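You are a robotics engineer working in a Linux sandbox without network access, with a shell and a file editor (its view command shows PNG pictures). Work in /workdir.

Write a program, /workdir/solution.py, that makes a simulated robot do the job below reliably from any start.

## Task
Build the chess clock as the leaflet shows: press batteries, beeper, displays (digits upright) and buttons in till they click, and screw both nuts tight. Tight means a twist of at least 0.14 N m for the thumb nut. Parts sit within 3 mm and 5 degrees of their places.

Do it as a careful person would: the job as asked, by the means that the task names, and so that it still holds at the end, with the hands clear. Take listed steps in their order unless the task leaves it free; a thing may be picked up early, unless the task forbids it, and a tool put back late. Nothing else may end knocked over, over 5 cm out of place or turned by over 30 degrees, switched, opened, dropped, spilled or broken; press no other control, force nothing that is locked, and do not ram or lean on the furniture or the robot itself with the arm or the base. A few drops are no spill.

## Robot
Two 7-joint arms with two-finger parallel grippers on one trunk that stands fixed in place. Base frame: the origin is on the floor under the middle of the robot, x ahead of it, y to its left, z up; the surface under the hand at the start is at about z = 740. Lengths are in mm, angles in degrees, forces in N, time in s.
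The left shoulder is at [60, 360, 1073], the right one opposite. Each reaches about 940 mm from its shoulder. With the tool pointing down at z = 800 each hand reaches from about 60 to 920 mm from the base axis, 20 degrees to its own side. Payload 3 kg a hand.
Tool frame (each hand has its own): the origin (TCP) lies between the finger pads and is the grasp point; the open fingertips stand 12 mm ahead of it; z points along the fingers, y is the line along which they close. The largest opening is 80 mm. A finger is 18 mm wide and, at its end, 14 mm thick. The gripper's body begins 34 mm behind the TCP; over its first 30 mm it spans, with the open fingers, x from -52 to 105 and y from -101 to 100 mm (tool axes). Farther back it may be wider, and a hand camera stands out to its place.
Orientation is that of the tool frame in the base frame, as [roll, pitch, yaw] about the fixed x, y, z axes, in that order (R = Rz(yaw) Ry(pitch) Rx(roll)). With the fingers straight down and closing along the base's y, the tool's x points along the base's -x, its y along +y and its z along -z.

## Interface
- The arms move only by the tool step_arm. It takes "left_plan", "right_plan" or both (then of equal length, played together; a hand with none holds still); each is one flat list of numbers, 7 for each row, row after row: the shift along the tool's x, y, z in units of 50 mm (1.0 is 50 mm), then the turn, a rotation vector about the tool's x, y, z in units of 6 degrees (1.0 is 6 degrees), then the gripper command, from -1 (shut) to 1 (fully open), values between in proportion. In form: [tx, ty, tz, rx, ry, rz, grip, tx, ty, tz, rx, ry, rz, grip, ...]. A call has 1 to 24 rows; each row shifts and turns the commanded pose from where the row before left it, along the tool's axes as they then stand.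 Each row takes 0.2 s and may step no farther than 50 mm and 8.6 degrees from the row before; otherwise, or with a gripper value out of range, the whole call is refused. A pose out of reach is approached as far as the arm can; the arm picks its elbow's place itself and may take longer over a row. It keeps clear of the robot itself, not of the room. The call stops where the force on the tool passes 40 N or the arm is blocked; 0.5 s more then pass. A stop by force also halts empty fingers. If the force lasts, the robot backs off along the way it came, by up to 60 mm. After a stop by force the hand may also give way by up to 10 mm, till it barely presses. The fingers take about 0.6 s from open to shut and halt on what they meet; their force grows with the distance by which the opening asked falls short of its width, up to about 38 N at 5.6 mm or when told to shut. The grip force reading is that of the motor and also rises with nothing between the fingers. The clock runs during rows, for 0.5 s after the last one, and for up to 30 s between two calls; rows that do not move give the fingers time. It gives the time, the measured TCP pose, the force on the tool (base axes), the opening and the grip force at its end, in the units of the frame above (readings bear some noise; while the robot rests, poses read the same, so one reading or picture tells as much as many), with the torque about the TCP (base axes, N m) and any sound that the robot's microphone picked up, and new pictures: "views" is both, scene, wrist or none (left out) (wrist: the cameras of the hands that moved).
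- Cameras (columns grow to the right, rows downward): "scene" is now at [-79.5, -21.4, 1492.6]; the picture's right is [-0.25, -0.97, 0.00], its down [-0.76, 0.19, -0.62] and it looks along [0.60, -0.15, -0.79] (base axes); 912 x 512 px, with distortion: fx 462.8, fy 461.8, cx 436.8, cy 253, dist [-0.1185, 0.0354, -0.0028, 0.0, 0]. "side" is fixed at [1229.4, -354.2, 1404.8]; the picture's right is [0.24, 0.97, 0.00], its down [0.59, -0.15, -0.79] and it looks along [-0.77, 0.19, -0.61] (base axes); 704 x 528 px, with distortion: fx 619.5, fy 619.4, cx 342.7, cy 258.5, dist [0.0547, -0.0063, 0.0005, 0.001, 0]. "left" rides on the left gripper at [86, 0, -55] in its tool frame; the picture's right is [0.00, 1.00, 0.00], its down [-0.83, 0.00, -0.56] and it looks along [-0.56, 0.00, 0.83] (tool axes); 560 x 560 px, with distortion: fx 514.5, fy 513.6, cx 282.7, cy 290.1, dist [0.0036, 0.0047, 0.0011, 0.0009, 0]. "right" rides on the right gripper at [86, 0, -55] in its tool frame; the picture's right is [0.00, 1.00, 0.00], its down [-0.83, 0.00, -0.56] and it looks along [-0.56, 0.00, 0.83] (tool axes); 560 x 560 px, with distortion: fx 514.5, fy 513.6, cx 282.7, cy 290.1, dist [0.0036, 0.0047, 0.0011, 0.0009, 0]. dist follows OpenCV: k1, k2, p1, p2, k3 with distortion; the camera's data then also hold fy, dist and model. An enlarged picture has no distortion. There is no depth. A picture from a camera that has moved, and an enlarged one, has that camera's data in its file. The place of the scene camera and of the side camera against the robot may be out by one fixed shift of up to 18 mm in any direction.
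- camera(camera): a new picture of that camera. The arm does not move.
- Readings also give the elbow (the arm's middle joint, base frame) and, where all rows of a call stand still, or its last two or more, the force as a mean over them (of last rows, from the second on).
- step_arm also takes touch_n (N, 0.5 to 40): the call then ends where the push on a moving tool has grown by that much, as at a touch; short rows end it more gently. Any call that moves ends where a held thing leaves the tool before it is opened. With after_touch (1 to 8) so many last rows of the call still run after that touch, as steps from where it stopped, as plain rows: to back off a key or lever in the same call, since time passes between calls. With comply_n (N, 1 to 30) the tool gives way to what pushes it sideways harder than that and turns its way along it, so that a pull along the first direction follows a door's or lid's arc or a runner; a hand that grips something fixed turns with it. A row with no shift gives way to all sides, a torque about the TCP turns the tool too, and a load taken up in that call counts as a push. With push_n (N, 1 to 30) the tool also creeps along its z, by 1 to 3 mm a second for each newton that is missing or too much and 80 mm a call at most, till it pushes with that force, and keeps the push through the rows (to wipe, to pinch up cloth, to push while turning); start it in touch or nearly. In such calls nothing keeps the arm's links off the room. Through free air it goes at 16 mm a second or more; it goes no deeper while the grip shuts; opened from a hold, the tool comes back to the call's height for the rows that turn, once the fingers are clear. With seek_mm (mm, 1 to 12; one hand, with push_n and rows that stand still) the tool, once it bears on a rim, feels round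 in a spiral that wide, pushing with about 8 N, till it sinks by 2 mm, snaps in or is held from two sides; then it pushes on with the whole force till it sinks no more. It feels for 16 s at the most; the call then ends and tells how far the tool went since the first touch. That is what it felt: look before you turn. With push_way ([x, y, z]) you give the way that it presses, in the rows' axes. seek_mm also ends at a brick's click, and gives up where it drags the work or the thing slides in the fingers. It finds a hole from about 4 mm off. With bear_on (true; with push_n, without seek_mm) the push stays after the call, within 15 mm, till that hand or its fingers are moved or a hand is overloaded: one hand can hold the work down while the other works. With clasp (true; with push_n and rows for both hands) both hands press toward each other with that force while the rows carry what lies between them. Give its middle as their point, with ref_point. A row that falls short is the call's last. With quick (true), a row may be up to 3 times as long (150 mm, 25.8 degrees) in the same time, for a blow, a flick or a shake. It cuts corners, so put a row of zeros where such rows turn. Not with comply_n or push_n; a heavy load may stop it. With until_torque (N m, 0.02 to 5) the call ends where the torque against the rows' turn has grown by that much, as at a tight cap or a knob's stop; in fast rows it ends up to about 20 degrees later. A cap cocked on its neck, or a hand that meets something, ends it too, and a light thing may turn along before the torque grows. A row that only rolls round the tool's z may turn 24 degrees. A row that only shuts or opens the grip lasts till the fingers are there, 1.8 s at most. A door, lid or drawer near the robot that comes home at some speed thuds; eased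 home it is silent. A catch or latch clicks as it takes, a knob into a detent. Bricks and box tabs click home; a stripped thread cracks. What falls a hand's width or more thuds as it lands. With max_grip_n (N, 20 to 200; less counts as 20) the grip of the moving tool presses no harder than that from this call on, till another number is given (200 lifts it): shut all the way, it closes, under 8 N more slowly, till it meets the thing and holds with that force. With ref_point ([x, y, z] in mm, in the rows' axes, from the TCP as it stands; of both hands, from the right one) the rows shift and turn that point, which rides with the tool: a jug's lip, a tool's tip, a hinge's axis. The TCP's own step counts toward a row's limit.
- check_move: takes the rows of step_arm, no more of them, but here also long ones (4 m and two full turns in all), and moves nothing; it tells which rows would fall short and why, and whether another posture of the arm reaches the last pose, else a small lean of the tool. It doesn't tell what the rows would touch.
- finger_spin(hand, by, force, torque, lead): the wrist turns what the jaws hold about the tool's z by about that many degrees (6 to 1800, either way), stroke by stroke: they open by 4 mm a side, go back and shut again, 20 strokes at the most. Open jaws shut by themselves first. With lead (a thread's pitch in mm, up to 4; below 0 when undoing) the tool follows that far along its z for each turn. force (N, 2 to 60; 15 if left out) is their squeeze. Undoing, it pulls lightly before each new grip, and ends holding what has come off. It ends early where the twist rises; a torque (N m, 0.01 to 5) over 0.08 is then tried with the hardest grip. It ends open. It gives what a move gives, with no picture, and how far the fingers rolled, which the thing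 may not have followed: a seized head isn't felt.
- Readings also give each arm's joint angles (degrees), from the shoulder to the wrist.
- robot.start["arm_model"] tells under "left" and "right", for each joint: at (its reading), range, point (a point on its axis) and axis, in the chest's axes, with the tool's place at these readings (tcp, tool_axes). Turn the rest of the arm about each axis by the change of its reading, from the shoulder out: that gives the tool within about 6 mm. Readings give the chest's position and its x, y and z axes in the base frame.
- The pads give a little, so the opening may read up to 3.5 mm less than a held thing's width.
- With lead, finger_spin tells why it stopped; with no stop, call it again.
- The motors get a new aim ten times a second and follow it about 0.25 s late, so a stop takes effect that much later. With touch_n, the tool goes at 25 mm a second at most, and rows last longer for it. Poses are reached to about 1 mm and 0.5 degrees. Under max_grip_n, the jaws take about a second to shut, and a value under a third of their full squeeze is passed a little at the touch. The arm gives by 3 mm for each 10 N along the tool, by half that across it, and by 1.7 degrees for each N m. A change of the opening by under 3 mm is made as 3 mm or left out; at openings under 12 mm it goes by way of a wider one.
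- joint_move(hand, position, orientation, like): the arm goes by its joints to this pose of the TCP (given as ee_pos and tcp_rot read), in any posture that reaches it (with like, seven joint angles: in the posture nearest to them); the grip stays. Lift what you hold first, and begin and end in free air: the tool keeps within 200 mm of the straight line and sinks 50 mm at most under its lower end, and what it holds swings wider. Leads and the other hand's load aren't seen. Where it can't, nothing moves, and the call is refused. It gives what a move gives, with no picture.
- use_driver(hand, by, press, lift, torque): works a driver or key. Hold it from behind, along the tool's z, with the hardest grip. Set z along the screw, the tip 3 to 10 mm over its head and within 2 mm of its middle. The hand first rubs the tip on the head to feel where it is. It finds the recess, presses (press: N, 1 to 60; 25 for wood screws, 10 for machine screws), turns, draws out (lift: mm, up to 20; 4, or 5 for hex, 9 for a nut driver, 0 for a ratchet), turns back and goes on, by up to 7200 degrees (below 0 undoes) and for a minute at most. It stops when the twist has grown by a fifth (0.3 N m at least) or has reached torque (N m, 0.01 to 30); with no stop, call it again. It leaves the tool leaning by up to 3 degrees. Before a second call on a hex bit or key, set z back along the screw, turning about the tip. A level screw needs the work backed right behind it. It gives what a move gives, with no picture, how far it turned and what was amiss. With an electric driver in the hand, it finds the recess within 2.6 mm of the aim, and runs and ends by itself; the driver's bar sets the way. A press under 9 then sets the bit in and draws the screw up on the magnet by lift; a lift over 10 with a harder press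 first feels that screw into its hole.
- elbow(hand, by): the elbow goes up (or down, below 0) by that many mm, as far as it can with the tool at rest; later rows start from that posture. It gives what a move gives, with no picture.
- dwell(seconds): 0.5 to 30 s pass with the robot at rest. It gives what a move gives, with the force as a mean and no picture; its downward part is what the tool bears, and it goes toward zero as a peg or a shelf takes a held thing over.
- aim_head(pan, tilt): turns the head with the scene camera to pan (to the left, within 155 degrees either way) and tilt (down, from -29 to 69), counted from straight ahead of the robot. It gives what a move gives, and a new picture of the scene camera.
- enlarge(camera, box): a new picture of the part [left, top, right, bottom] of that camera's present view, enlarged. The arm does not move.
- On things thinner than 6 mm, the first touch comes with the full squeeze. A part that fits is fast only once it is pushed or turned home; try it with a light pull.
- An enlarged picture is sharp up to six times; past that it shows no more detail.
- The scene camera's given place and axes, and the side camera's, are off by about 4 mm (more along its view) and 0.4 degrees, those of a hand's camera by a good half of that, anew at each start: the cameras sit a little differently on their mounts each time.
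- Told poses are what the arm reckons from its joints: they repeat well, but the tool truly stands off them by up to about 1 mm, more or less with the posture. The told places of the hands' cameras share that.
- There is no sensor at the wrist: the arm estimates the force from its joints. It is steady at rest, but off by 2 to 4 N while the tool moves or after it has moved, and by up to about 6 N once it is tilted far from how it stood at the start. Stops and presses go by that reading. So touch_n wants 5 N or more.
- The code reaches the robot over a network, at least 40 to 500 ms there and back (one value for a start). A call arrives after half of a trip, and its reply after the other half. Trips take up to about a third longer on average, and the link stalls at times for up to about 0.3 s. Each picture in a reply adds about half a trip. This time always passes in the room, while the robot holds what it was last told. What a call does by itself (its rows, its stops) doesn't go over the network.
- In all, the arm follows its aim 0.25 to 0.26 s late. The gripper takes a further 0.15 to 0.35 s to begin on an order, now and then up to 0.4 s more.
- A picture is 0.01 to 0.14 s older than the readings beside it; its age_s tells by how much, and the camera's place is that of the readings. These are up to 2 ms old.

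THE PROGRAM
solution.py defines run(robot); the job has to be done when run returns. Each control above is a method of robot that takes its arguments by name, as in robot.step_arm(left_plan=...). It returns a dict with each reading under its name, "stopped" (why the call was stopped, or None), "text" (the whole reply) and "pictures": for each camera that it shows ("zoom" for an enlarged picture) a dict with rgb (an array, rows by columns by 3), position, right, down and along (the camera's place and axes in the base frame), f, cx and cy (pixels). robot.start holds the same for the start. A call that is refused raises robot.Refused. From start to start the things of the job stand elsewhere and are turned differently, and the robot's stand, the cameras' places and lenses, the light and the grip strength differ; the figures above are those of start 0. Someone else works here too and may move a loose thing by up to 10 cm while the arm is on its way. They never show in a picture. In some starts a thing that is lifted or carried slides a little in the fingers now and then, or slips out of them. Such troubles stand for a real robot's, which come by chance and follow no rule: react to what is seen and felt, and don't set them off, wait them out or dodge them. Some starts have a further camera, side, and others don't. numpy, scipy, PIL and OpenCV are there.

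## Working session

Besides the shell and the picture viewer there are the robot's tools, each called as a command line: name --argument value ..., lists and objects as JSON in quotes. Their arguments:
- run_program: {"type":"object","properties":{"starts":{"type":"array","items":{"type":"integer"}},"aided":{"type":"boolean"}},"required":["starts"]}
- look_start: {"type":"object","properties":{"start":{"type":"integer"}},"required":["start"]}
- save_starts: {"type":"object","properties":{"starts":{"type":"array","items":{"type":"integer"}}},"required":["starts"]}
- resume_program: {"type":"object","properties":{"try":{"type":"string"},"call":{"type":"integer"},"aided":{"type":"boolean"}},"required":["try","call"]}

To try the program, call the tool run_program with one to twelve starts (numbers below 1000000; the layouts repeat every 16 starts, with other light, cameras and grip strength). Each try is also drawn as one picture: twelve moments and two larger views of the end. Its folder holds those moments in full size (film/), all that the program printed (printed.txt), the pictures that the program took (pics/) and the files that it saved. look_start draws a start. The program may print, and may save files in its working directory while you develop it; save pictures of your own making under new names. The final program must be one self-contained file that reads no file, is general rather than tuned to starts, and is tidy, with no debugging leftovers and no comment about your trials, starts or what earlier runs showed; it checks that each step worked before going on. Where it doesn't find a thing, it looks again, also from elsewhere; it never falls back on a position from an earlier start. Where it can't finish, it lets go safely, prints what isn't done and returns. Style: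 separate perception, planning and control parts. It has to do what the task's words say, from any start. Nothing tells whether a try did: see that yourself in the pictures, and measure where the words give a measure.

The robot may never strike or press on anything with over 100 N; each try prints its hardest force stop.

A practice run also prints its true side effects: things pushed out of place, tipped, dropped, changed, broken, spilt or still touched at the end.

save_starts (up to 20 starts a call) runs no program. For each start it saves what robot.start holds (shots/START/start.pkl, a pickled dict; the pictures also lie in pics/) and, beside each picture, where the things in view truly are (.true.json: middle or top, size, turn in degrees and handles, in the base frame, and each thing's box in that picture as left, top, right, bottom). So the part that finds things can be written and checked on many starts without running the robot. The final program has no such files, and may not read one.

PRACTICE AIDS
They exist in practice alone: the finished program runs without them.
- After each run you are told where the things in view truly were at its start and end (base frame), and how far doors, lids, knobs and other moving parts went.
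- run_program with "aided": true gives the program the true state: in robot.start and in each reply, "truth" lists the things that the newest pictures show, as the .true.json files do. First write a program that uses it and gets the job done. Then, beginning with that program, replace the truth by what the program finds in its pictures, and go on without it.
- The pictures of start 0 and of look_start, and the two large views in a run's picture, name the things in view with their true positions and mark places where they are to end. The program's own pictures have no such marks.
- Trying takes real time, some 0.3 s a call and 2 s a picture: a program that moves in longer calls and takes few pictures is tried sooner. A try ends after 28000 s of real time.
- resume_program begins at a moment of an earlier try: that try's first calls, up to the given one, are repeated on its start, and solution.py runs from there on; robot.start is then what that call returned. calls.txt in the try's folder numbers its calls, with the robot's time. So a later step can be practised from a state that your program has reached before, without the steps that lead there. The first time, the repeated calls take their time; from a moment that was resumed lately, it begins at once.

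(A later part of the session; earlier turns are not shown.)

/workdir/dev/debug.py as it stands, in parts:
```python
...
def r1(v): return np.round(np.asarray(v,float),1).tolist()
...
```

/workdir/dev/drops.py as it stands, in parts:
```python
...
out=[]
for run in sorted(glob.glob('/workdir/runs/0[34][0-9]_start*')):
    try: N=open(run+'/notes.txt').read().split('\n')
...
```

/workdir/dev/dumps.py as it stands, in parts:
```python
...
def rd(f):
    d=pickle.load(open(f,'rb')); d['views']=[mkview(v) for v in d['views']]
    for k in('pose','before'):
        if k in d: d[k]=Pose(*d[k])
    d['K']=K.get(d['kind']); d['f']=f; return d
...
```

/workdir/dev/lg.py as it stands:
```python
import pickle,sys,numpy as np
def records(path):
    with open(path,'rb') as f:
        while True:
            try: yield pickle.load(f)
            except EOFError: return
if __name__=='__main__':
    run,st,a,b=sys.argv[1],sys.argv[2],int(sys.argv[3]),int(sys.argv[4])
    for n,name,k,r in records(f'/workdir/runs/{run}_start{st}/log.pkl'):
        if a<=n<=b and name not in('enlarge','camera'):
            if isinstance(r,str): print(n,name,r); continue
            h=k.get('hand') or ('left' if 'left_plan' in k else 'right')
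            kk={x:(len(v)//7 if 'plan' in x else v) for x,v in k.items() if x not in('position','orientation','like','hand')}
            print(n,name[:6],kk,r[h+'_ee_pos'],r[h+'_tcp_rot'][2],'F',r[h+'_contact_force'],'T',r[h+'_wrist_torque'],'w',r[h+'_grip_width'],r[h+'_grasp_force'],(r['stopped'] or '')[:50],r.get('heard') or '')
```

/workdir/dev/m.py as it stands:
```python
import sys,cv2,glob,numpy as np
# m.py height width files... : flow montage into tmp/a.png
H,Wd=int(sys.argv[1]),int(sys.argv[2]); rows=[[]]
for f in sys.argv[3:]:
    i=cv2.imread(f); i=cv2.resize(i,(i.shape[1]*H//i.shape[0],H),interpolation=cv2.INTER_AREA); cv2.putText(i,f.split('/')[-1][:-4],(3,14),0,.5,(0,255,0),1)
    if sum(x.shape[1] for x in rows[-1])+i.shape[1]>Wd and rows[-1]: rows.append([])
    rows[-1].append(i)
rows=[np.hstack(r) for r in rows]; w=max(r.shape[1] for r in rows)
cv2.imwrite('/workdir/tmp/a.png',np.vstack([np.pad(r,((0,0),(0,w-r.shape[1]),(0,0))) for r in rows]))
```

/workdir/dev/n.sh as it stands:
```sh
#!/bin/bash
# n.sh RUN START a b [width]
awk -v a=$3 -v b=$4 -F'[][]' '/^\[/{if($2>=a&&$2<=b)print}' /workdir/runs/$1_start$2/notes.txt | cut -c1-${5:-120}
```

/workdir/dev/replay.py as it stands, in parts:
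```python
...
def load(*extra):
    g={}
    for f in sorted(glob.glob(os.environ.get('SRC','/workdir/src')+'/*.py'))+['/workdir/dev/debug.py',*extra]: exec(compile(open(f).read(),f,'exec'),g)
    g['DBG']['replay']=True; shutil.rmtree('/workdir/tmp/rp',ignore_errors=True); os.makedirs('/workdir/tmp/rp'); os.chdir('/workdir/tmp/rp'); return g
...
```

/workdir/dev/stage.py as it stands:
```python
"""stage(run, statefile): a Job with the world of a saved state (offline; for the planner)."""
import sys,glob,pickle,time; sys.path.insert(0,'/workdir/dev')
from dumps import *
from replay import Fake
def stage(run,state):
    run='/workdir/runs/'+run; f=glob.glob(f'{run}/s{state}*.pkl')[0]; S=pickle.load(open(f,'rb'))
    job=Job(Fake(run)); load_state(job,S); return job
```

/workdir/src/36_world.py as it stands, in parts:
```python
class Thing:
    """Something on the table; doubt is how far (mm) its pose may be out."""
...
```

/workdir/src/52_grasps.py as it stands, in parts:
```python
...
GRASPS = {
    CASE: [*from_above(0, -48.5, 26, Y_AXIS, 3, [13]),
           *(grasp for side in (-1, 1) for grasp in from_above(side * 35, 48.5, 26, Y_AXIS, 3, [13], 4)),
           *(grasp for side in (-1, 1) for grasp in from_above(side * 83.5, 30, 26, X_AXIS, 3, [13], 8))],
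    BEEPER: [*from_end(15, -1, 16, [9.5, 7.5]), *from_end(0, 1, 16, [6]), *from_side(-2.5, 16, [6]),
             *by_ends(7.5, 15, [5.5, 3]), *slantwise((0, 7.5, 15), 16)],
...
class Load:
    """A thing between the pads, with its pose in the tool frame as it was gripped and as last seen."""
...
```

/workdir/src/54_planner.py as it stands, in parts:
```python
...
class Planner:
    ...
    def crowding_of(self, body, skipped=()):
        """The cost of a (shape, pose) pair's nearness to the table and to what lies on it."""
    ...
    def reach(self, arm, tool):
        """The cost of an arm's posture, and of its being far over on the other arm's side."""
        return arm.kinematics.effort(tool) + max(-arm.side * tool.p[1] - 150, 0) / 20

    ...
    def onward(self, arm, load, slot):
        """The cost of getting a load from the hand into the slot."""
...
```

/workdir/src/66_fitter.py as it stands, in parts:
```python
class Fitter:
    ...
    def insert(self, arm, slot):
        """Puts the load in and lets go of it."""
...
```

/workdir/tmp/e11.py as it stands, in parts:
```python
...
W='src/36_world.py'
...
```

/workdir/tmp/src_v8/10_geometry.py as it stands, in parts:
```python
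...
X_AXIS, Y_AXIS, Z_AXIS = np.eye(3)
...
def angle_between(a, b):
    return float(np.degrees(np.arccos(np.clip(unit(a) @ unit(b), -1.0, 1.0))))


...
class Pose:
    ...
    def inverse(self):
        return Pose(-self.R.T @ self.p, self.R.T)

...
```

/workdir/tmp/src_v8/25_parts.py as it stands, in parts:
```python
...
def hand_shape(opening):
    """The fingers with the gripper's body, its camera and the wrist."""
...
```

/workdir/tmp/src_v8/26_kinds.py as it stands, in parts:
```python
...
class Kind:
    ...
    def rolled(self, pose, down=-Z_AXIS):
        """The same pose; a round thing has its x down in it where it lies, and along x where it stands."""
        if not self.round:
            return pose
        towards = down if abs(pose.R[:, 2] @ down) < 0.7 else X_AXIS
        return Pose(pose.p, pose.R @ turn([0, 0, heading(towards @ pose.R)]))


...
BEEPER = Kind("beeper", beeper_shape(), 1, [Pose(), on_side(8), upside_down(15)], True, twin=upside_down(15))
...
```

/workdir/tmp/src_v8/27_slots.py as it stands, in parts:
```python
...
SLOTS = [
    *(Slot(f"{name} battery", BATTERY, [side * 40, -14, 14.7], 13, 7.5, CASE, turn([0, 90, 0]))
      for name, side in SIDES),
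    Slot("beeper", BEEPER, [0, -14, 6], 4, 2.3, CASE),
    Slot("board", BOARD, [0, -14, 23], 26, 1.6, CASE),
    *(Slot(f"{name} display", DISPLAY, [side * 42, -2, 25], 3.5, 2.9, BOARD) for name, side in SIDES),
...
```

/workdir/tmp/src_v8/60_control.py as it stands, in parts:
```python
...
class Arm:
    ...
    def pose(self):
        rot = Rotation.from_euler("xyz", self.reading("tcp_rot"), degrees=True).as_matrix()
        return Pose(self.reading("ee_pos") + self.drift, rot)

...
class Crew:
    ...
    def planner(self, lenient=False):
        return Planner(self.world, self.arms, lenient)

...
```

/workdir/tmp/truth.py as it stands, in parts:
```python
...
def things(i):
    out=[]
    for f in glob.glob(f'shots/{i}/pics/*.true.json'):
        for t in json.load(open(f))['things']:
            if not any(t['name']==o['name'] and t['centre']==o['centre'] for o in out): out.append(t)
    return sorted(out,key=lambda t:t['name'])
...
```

View /workdir/tmp/a.png

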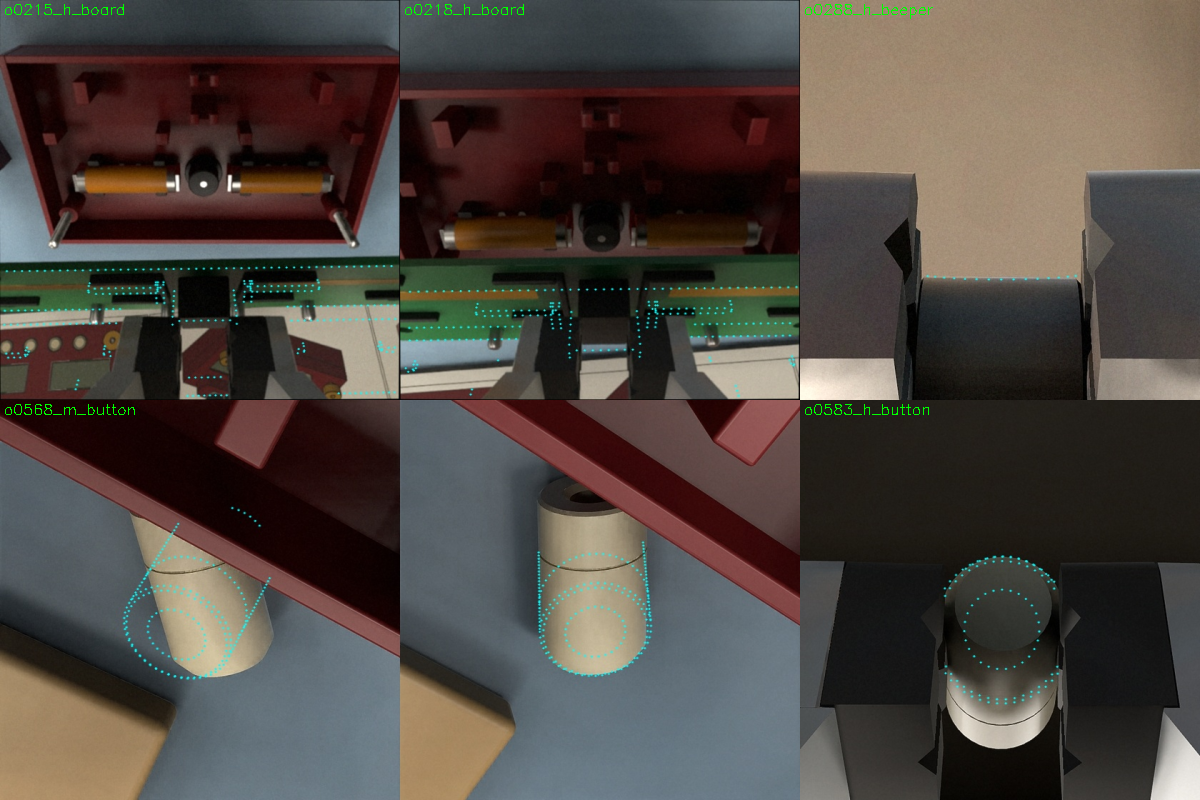

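```bash
cd /workdir; dev/n.sh 050 137 935 962 150; python dev/lg.py 050 137 952 960 | cut -c1-140; python dev/lg.py 050 133 139 142 | cut -c1-140; python - <<'E'
import pickle,glob
for r in ('133','137'):
    S=pickle.load(open(sorted(glob.glob(f'runs/050_start{r}/s0*.pkl'))[0],'rb')); import cv2,numpy as np
    print(cv2.approxPolyDP(S['outline'],15,True)[:,0].round().tolist())
E
sed -i "s#/workdir/runs/0\[34\]\[0-9\]_start\*#/workdir/runs/0[45][09]_start*#" dev/drops.py; python dev/drops.py; python dev/m.py 450 1700 $(ls runs/050_start133/o01[5-6]*_survey.jpg | head -1)  $(ls runs/050_start137/o09[6-9]*_survey.jpg | head -1)
```

```text
[940]    ! step_arm  stopped in row 3 (right hand): the torque grew by the amount asked; the commanded pose is now the measured one
[942] == right nut
[942]  pick nut right 28 [520.0, -452.7, 749.8]
[949]  measured nut [518.0, -450.6, 749.6] tilt90.0 d [0.9, 0.4, -0.0] sup [0.81, 0.33]
[952]  close [-0.7, -0.1, -0.0, 0.0, -0.0, 0.1] sup0.81
[957]  grip right nut 18.5 at [-9.2, 0.0, 6.2] err [0.2, 0.3, -0.2, 0.3, -0.1, -0.2]
[959]    ! step_arm  stopped in row 24 (right hand): the held thing left the tool; the commanded pose is now the measured one
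[959]  SB the right arm was stopped: stopped in row 24 (right hand): the held thing left the tool; the commanded pose is now the measured one
[960]    ! dwell thud, thud 
953 step_a {'right_plan': 3} [514.2, -452.0, 790.1] -166.6 F [0.2, 1.9, 0.1] T [-0.06, -0.06, 0.02] w 28.3 0.2  
954 step_a {'right_plan': 6} [515.3, -452.2, 782.4] -166.6 F [-0.5, -0.2, 0.4] T [0.1, -0.03, 0.1] w 28.3 0.0  
955 step_a {'right_plan': 5} [514.5, -451.3, 778.4] -166.6 F [0.1, -0.2, 0.6] T [0.03, -0.06, 0.14] w 28.3 0.1  
956 step_a {'right_plan': 5, 'touch_n': 9} [514.5, -451.5, 756.4] -166.5 F [0.0, 1.7, 2.2] T [-0.2, -0.09, 0.03] w 28.3 0.0  
957 step_a {'right_plan': 1} [514.5, -451.5, 756.3] -166.5 F [0.0, 2.0, 2.5] T [-0.23, -0.1, 0.03] w 18.5 42.8  
958 step_a {'right_plan': 4} [514.0, -451.6, 785.7] -166.5 F [-0.5, 0.9, 0.2] T [-0.12, -0.17, 0.02] w 18.5 43.1  
959 step_a {'right_plan': 24} [522.3, -238.8, 791.2] -15.2 F [-2.0, 0.3, 0.5] T [0.02, -0.23, -0.01] w 0.0 30.9 stopped in row 24 (right han
960 dwell {'seconds': 1} [522.3, -238.8, 791.3] -15.4 F [-1.4, 0.7, 0.7] T [-0.04, -0.16, -0.05] w 0.0 31.2  thud, thud
139 step_a {'left_plan': 1} [519.3, 348.4, 754.8] -137.2 F [0.4, -1.5, -0.1] T [0.27, 0.05, -0.01] w 13.3 32.9  
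140 step_a {'left_plan': 3} [519.2, 348.4, 784.5] -137.2 F [0.1, -0.6, -0.1] T [0.09, 0.1, -0.07] w 13.3 33.3  
141 step_a {'left_plan': 21} [514.7, 42.7, 816.3] 126.8 F [0.0, -1.5, 1.4] T [0.15, 0.17, -0.11] w 19.4 0.0  
142 dwell {'seconds': 1} [430.7, -599.4, 1000.0] -179.9 F [0.1, -0.3, 0.1] T [0.0, 0.01, -0.01] w 80.0 0.0  thud
[[1112.0, -727.0], [1109.0, 571.0], [407.0, 562.0], [411.0, -721.0]]
[[1155.0, -726.0], [1174.0, -702.0], [1154.0, 564.0], [457.0, 562.0], [466.0, -722.0]]
battery [(40, 1), (44, 0), (44, 1), (45, 1), (48, 2), (50, 55), (52, 26), (55, 0), (56, 0), (56, 2), (57, 25), (72, 35), (74, 24), (75, 21), (76, 41), (76, 44), (76, 339), (77, 50), (79, 17), (79, 65), (152, 28), (153, 33), (153, 61)]
beeper [(33, 2), (38, 1), (39, 1), (50, 1), (74, 123)]
black plunger [(69, 1), (75, 40), (96, 31), (100, 25), (121, 34), (122, 85), (123, 150), (148, 82), (151, 23)]
board [(60, 2), (111, 42), (117, 24), (138, 46), (172, 5)]
button [(47, 2), (50, 28), (53, 181), (57, 53), (61, 4), (61, 44), (62, 100), (64, 14), (64, 114), (66, 40), (67, 18), (68, 12), (73, 89), (74, 11), (74, 43), (74, 73), (74, 167), (74, 219), (77, 55), (77, 109), (78, 24), (78, 95), (80, 76), (80, 78), (82, 38), (83, 27), (85, 33), (90, 26), (91, 16), (91, 25), (91, 36), (94, 38), (94, 52), (102, 64), (103, 32), (130, 29), (144, 70), (145, 2)]
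cover [(101, 80), (109, 75), (112, 23), (120, 83), (132, 51)]
display [(50, 2), (52, 2), (54, 2), (60, 2), (61, 2), (64, 30), (71, 1), (76, 2), (79, 12), (85, 39), (85, 74), (109, 35), (118, 27), (137, 1), (138, 52), (150, 123), (159, 364), (161, 257), (162, 0), (163, 45), (176, 1), (176, 4), (177, 2), (203, 98)]
nut [(48, 107), (51, 33), (51, 275), (53, 373), (56, 29), (66, 49), (77, 517), (82, 145), (86, 146), (87, 14), (91, 178), (141, 95)]
rocker bar [(76, 140), (77, 45), (78, 25), (78, 47), (130, 25)]
white plunger [(72, 49), (105, 1), (105, 39)]
```

View /workdir/tmp/a.png

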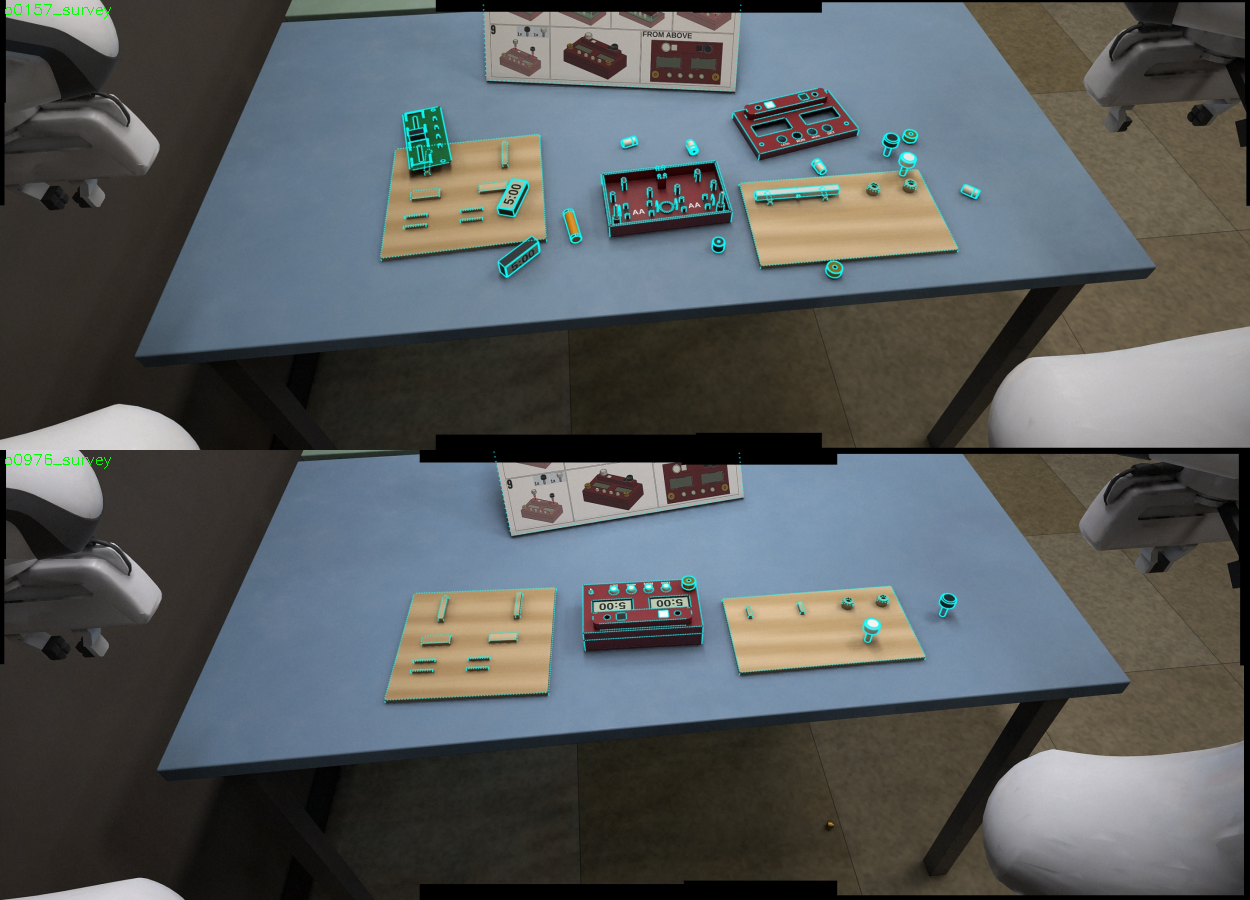

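```bash
cd /workdir; dev/n.sh 050 138 130 170 150 | grep -E "DROP|SB|pick|grip"; cat > tmp/bp.py <<'E'
import sys; sys.path.insert(0,'/workdir/dev')
from stage import *
run='050_start138'; st=sorted(glob.glob(f'/workdir/runs/{run}/s0*.pkl'))[-1].split('/')[-1][1:5]
job=stage(run,st); W=job.world; slot=SLOTS[2]
for d in ('0170','0193'):
    D=rd(f'/workdir/runs/{run}/d{d}_m.pkl'); W.things=[t for t in W.things if t.kind is not BEEPER]; t=Thing(BEEPER,D['pose'],0.5); W.things.append(t)
    P=job.crew.planner(); pose=BEEPER.rolled(t.pose); print(d,'axis',r1(pose.R[:,2]))
    for g in GRASPS[BEEPER]:
        tool=pose@g.pose
        if g.cost>2 or angle_between(tool.R[:,2],-Z_AXIS)>36: continue
        L=Load(t,g.pose.inverse(),g.width)
        print(round(g.cost,1),r1(g.pose.inverse().R[:,2]),'crowd',round(P.crowding_of((hand_shape(g.width+8),tool),[t]),1),[(round(P.reach(a,tool),1),round(P.onward(a,L,slot),1)) for a in job.crew.arms])
E
python tmp/bp.py; cat src/50_kin.py
```

```text
[139]  grip left beeper 14.5 at [-0.4, -0.0, 19.3] err [0.3, -0.9, 0.2, 0.0, 0.1, -0.2]
[141]  DROP beeper [748.2, 101.8, 73.3] clock frame [-131.3, 88.9]
[141]  SB the left arm was stopped: forced drop: the held thing left the tool
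[160]  pick beeper left 19 [673.1, 164.5, 756.0]
0170 axis [-0.9, 0.3, 0.0]
0.0 [-1.0, 0.0, 0.0] crowd 3.5 [(1.5, np.float64(14.3)), (np.float64(inf), np.float64(14.4))]
0.0 [1.0, 0.0, 0.0] crowd 3.5 [(0.8, 25.0), (np.float64(inf), 25.0)]
2.0 [-1.0, 0.0, 0.2] crowd 3.4 [(1.6, 25.0), (np.float64(inf), 25.0)]
2.0 [1.0, 0.0, -0.2] crowd 4.9 [(1.0, 25.0), (np.float64(6.0), 25.0)]
2.0 [-1.0, 0.0, -0.2] crowd 4.9 [(1.6, 25.0), (np.float64(5.8), 25.0)]
2.0 [1.0, 0.0, 0.2] crowd 3.4 [(0.9, 25.0), (np.float64(inf), 25.0)]
2.0 [0.0, 1.0, 0.0] crowd 2.2 [(1.5, 25.0), (np.float64(inf), 25.0)]
2.0 [0.0, -1.0, 0.0] crowd 2.2 [(0.8, 25.0), (np.float64(inf), 25.0)]
0193 axis [-0.0, -1.0, -0.0]
0.0 [-1.0, 0.0, 0.0] crowd inf [(1.0, np.float64(14.3)), (6.8, np.float64(14.4))]
0.0 [1.0, 0.0, 0.0] crowd inf [(5.9, 25.0), (1.1, 25.0)]
2.0 [-1.0, 0.0, 0.2] crowd 8.5 [(1.3, 25.0), (7.7, 25.0)]
2.0 [1.0, 0.0, -0.2] crowd 5.6 [(7.7, 25.0), (1.3, 25.0)]
2.0 [-1.0, 0.0, -0.2] crowd 5.6 [(1.1, 25.0), (5.1, 25.0)]
2.0 [1.0, 0.0, 0.2] crowd 8.5 [(2.9, 25.0), (1.2, 25.0)]
2.0 [0.0, 1.0, 0.0] crowd 0.0 [(1.4, 25.0), (1.4, 25.0)]
2.0 [0.0, -1.0, 0.0] crowd 0.0 [(1.3, 25.0), (1.4, 25.0)]
# ======================================================================================
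# Planning: reach, clearance and the choice of grasps
# ======================================================================================


WRIST = np.array([0.0, 0.0, -207.0])        # in the tool frame


def wrist_bottom(tool):
    """How low the wrist's joints may hang with the tool at that pose."""
    return tool(WRIST)[2] - 145 * np.sin(np.radians(tool.tilt))


class Kinematics:
    """One arm's joints, from the robot's own description of them."""

    EASY = np.array([0.0, 25.0, 0.0, 110.0, 0.0, 50.0, -45.0])
    STIFFNESS = np.array([0.25, 0.2, 1.0, 0.2, 0.3, 0.2, 0.1])

    def __init__(self, model, chest):
        self.rest = np.array(model["at"], float)
        self.limits = np.array(model["range"], float)
        self.points = chest(model["point"])
        self.axes = unit(model["axis"]) @ chest.R.T
        self.tool = chest @ Pose(model["tcp"], unit(model["tool_axes"]).T)
        self.shoulder = self.points[0]
        self.efforts = {}

    def chain(self, joints):
        """Points on the joint axes, the axes and the tool's pose."""
        moved, points, axes = Pose(), [], []
        for point, axis, rot in zip(self.points, self.axes,
                                    turn(self.axes * (joints - self.rest)[:, None])):
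            points.append(moved(point))
            axes.append(moved.R @ axis)
            moved = moved @ Pose(point - rot @ point, rot)
        return np.array(points), np.array(axes), moved @ self.tool

    def strain(self, joints):
        """How awkward a posture is: far from the easy one, near a limit, or stretched out."""
        room = np.minimum(joints - self.limits[:, 0], self.limits[:, 1] - joints)
        return float(np.linalg.norm(self.STIFFNESS * (joints - self.EASY))
                     + 2 * np.maximum(25 - room, 0).sum() + 2 * max(60 - joints[3], 0))

    def settle(self, target, seed, bias=None, margin=7.0):
        """Joints that reach target, found from seed and drawn towards bias; None if it fails."""
        low, high = self.limits[:, 0] + margin, self.limits[:, 1] - margin
        low[3] = max(low[3], 36.0)
        bias = self.EASY if bias is None else bias
        joints = np.clip(seed, low, high)
        for _ in range(40):
            points, axes, tool = self.chain(joints)
            miss = target.offset_from(tool) * [1, 1, 1, 4, 4, 4]
            slopes = np.vstack([np.radians(np.cross(axes, tool.p - points)).T, 4 * axes.T])
            pull = (0.05 * self.STIFFNESS) ** 2
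            change, free = np.zeros(7), np.ones(7, bool)
            for _ in range(3):
                part = slopes[:, free]
                change[:] = 0
                change[free] = np.linalg.solve(
                    part.T @ part + np.diag(pull[free] + 0.002 + 1e-3 * np.linalg.norm(miss)),
                    part.T @ miss + (pull * (bias - joints))[free])
                stuck = ((joints <= low) & (change < 0)) | ((joints >= high) & (change > 0))
                if not stuck.any():
                    break
                free &= ~stuck
            change *= min(1.0, 30 / max(np.abs(change).max(), 1e-9))
            joints = np.clip(joints + change, low, high)
            if np.abs(change).max() < 0.3:
                break
        miss = target.offset_from(self.chain(joints)[2])
        return joints if np.linalg.norm(miss[:3]) < 1.5 and np.linalg.norm(miss[3:]) < 1 else None

    def posture(self, target):
        """The least awkward joints for a tool pose, or None where it is out of reach."""
        wrist = target(WRIST)
        if np.linalg.norm(wrist - self.shoulder) > 810:
            return None
        seed = self.EASY.copy()
        seed[0] = heading(wrist - self.shoulder) * self.axes[0, 2]
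        _, axes, tool = self.chain(seed)
        tipped = shortest_turn(tool.R[:, 2], target.R[:, 2])
        roll = turn_of(target.R @ (tipped @ tool.R).T) @ (tipped @ axes[6])
        found = []
        for last in seed[6] + roll + np.array([-360.0, 0.0, 360.0]):
            if self.limits[6, 0] - 50 < last < self.limits[6, 1] + 50:
                found.append(self.settle(target, np.r_[seed[:6], last]))
        return min((joints for joints in found if joints is not None), key=self.strain, default=None)

    def effort(self, target):
        """The cost of reaching a tool pose; endless where it is out of reach."""
        key = tuple(np.round(np.r_[target.p / 4, target.R[:, 1:].ravel() * 20]).astype(int))
        if key not in self.efforts:
            joints = self.posture(target)
            self.efforts[key] = np.inf if joints is None else self.strain(joints) / 10
        return self.efforts[key]
```

```bash
cd /workdir; wc -l src/*; cat dev/mk.sh; cat src/64_handler.py
```

```text
    17 src/00_head.py
   112 src/10_geometry.py
   188 src/20_shape.py
   193 src/25_parts.py
    61 src/26_kinds.py
    35 src/27_slots.py
    92 src/28_palette.py
   252 src/30_view.py
   177 src/32_search.py
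    39 src/34_calibrate.py
   295 src/36_world.py
    98 src/50_kin.py
   106 src/52_grasps.py
   364 src/54_planner.py
   228 src/60_control.py
   165 src/62_inspector.py
   134 src/64_handler.py
   123 src/66_fitter.py
   125 src/70_job.py
  2804 total
#!/bin/bash
# usage: mk.sh extra.py  -> solution.py = src + extra
cd /workdir; cat src/*.py "$@" > solution.py
class Handler:
    """Picks things up, passes them from hand to hand and sets them down."""

    def __init__(self, crew, inspector):
        self.crew, self.inspector, self.world = crew, inspector, crew.world

    def look_from(self, pick, backs):
        pose = self.crew.planner().lookout(pick.arm, pick.tool, backs)
        if pose is None:
            raise Setback(f"there is no room to look at the {pick.thing.kind.name}")
        self.crew.travel(pick.arm, pose)

    def pick_up(self, things, slot=None):
        """Lifts the handiest of the things, with a grasp chosen at close sight; returns the arm."""
        planner = self.crew.planner(lenient=True)
        pick = cheapest(planner.pick(thing, slot) for thing in things)
        if pick is None:
            raise Setback(f"the {things[0].kind.name} is out of reach")
        arm, thing = pick.arm, pick.thing
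        try:
            arm.opening = 80
            self.look_from(pick, (150, 120, 90))
            self.inspector.look_over(arm, thing)
            pick = self.crew.planner().pick(thing, slot, [arm]) or self.hemmed_in(arm, thing)
            self.look_from(pick, (65, 80, 100))
            self.inspector.look_closely(arm, thing)
            tool = thing.kind.rolled(thing.pose) @ pick.grasp.pose
            arm.opening = pick.opening
            self.reach_in(arm, tool, 22)
            self.grip(arm, thing, pick.grasp, tool)
        except Setback:
            self.world.mishaps.append(pick)
            raise
        self.world.things.remove(thing)
        arm.move(arm.aim.advanced(-30), shift=10)
        return arm

    def hemmed_in(self, arm, thing):
        """Gives a pick up; from the second time on, it first makes room for the next one."""
        if self.world.mishaps_at(thing):
            blocker = self.crew.planner().blocker(thing)
            if blocker:
                self.put_aside(self.pick_up([blocker]))
            else:
                self.draw_out(arm, thing)
        raise Setback(f"there is no room for the fingers round the {thing.kind.name}")

    def draw_out(self, arm, thing):
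        """Draws a thing away from its neighbours with the shut fingertips."""
        planner = self.crew.planner(lenient=True)
        top = np.r_[thing.centre[:2], thing.outline[:, 2].max() + FINGERTIP + 12]
        over = planner.upright_at(top, 0, thing.pose.yaw, [arm])
        if over:
            arm.opening = 0
            self.crew.travel(arm, over.pose)
            if arm.feel(-18 * Z_AXIS, 5):
                arm.play(arm.rows_along([arm.aim.shifted(planner.way_out(arm, thing))], 3), push_n=4)
            arm.move(arm.pose.lifted(30), shift=10)

    def reach_in(self, arm, tool, depth):
        """Brings the open fingers round a thing, giving way if they meet anything."""
        arm.glide(tool.advanced(-depth), tool.R[:, 2])
        if arm.feel(tool.R[:, 2] * depth, 9, 5) and np.linalg.norm(arm.pose.p - tool.p) > 1.5:
            arm.move(arm.pose.advanced(-depth - 10), shift=10)
            raise Setback(f"the {arm.name} fingers met something")

    def grip(self, arm, thing, grasp, tool):
        """Shuts the fingers; the pads square the thing, but what the tool is off along them remains."""
        arm.set_opening(0)
        if not -3.6 < arm.width - grasp.width < 1.5:
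            width = arm.width
            arm.set_opening(max(width, grasp.width) + 5)
            arm.move(arm.aim.advanced(-40), shift=10)
            raise Setback(f"the fingers closed to {width:.1f} mm on the {thing.kind.name}")
        error = (tool.inverse() @ arm.pose).offset_from(Pose()) * [1, 0, 1, 0, 1, 0]
        arm.load = Load(thing, (grasp.pose @ Pose().nudged(error)).inverse(), grasp.width)

    def release(self, arm, spare=4.0):
        """Opens the fingers and draws them off."""
        arm.set_opening((arm.load or arm).width + spare)
        arm.load = None
        arm.move(arm.aim.advanced(-25), shift=6, leeway=np.inf)

    def hand_over(self, giver):
        """Passes a part to the other hand, which takes it from its top."""
        planner, load = self.crew.planner(), giver.load
        taker, meeting = planner.other(giver), planner.meeting(giver)
        if meeting is None:
            raise Setback("there is no room for the hands to meet")
        self.crew.travel(giver, meeting.tool)
        self.inspector.check_load(giver)
        taker.opening = 80
        self.crew.travel(taker, (giver.pose @ self.taking(giver).tool).advanced(-70), alone=False)
        seen = self.inspector.look_across(taker, giver)
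        grasp = self.taking(giver).grasp
        taker.opening = grasp.width + 8
        self.reach_in(taker, seen @ grasp.pose, 14)
        self.grip(taker, load.thing, grasp, seen @ grasp.pose)
        self.release(giver, 8)
        giver.move(giver.aim.advanced(-50))
        return taker

    def taking(self, giver):
        taking = self.crew.planner().taking(giver, giver.load)
        if taking is None:
            raise Setback(f"the {giver.load.kind.name} has slid in the fingers")
        return taking

    def set_down(self, arm, poses):
        """Puts the load down at the first of these poses that the hand can get to."""
        load, planner = arm.load, self.crew.planner()
        handy = (pose for pose in poses if planner.stance(arm, load.tool_for(pose).lifted(3), load.width + 6) < 25)
        pose = next(handy, None)
        if pose is None:
            raise Setback(f"there is no room to put the {load.kind.name} down")
        self.crew.travel(arm, load.tool_for(pose).lifted(60))
        if arm.calibrated:
            with contextlib.suppress(Setback):
                self.inspector.check_load(arm)
        tool = load.tool_for(pose)
        arm.move(tool.lifted(35), shift=12)
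        for _ in range(2):
            if arm.height_over(tool) > 1.5:
                arm.feel(-(arm.height_over(tool) + 3) * Z_AXIS, 6, 3)
        load.thing.pose, load.thing.doubt = pose, 2.0
        self.world.things.append(load.thing)
        self.release(arm, 6)

    def put_aside(self, arm, kept_free=()):
        load = arm.load
        rest = min(load.kind.rests, key=lambda rest: load.tool_for(rest).R[2, 2] + rest.p[2] / 1000)
        self.set_down(arm, FloorPlan(self.world, self.crew.arms).spots(arm, load.thing, rest, kept_free))
```

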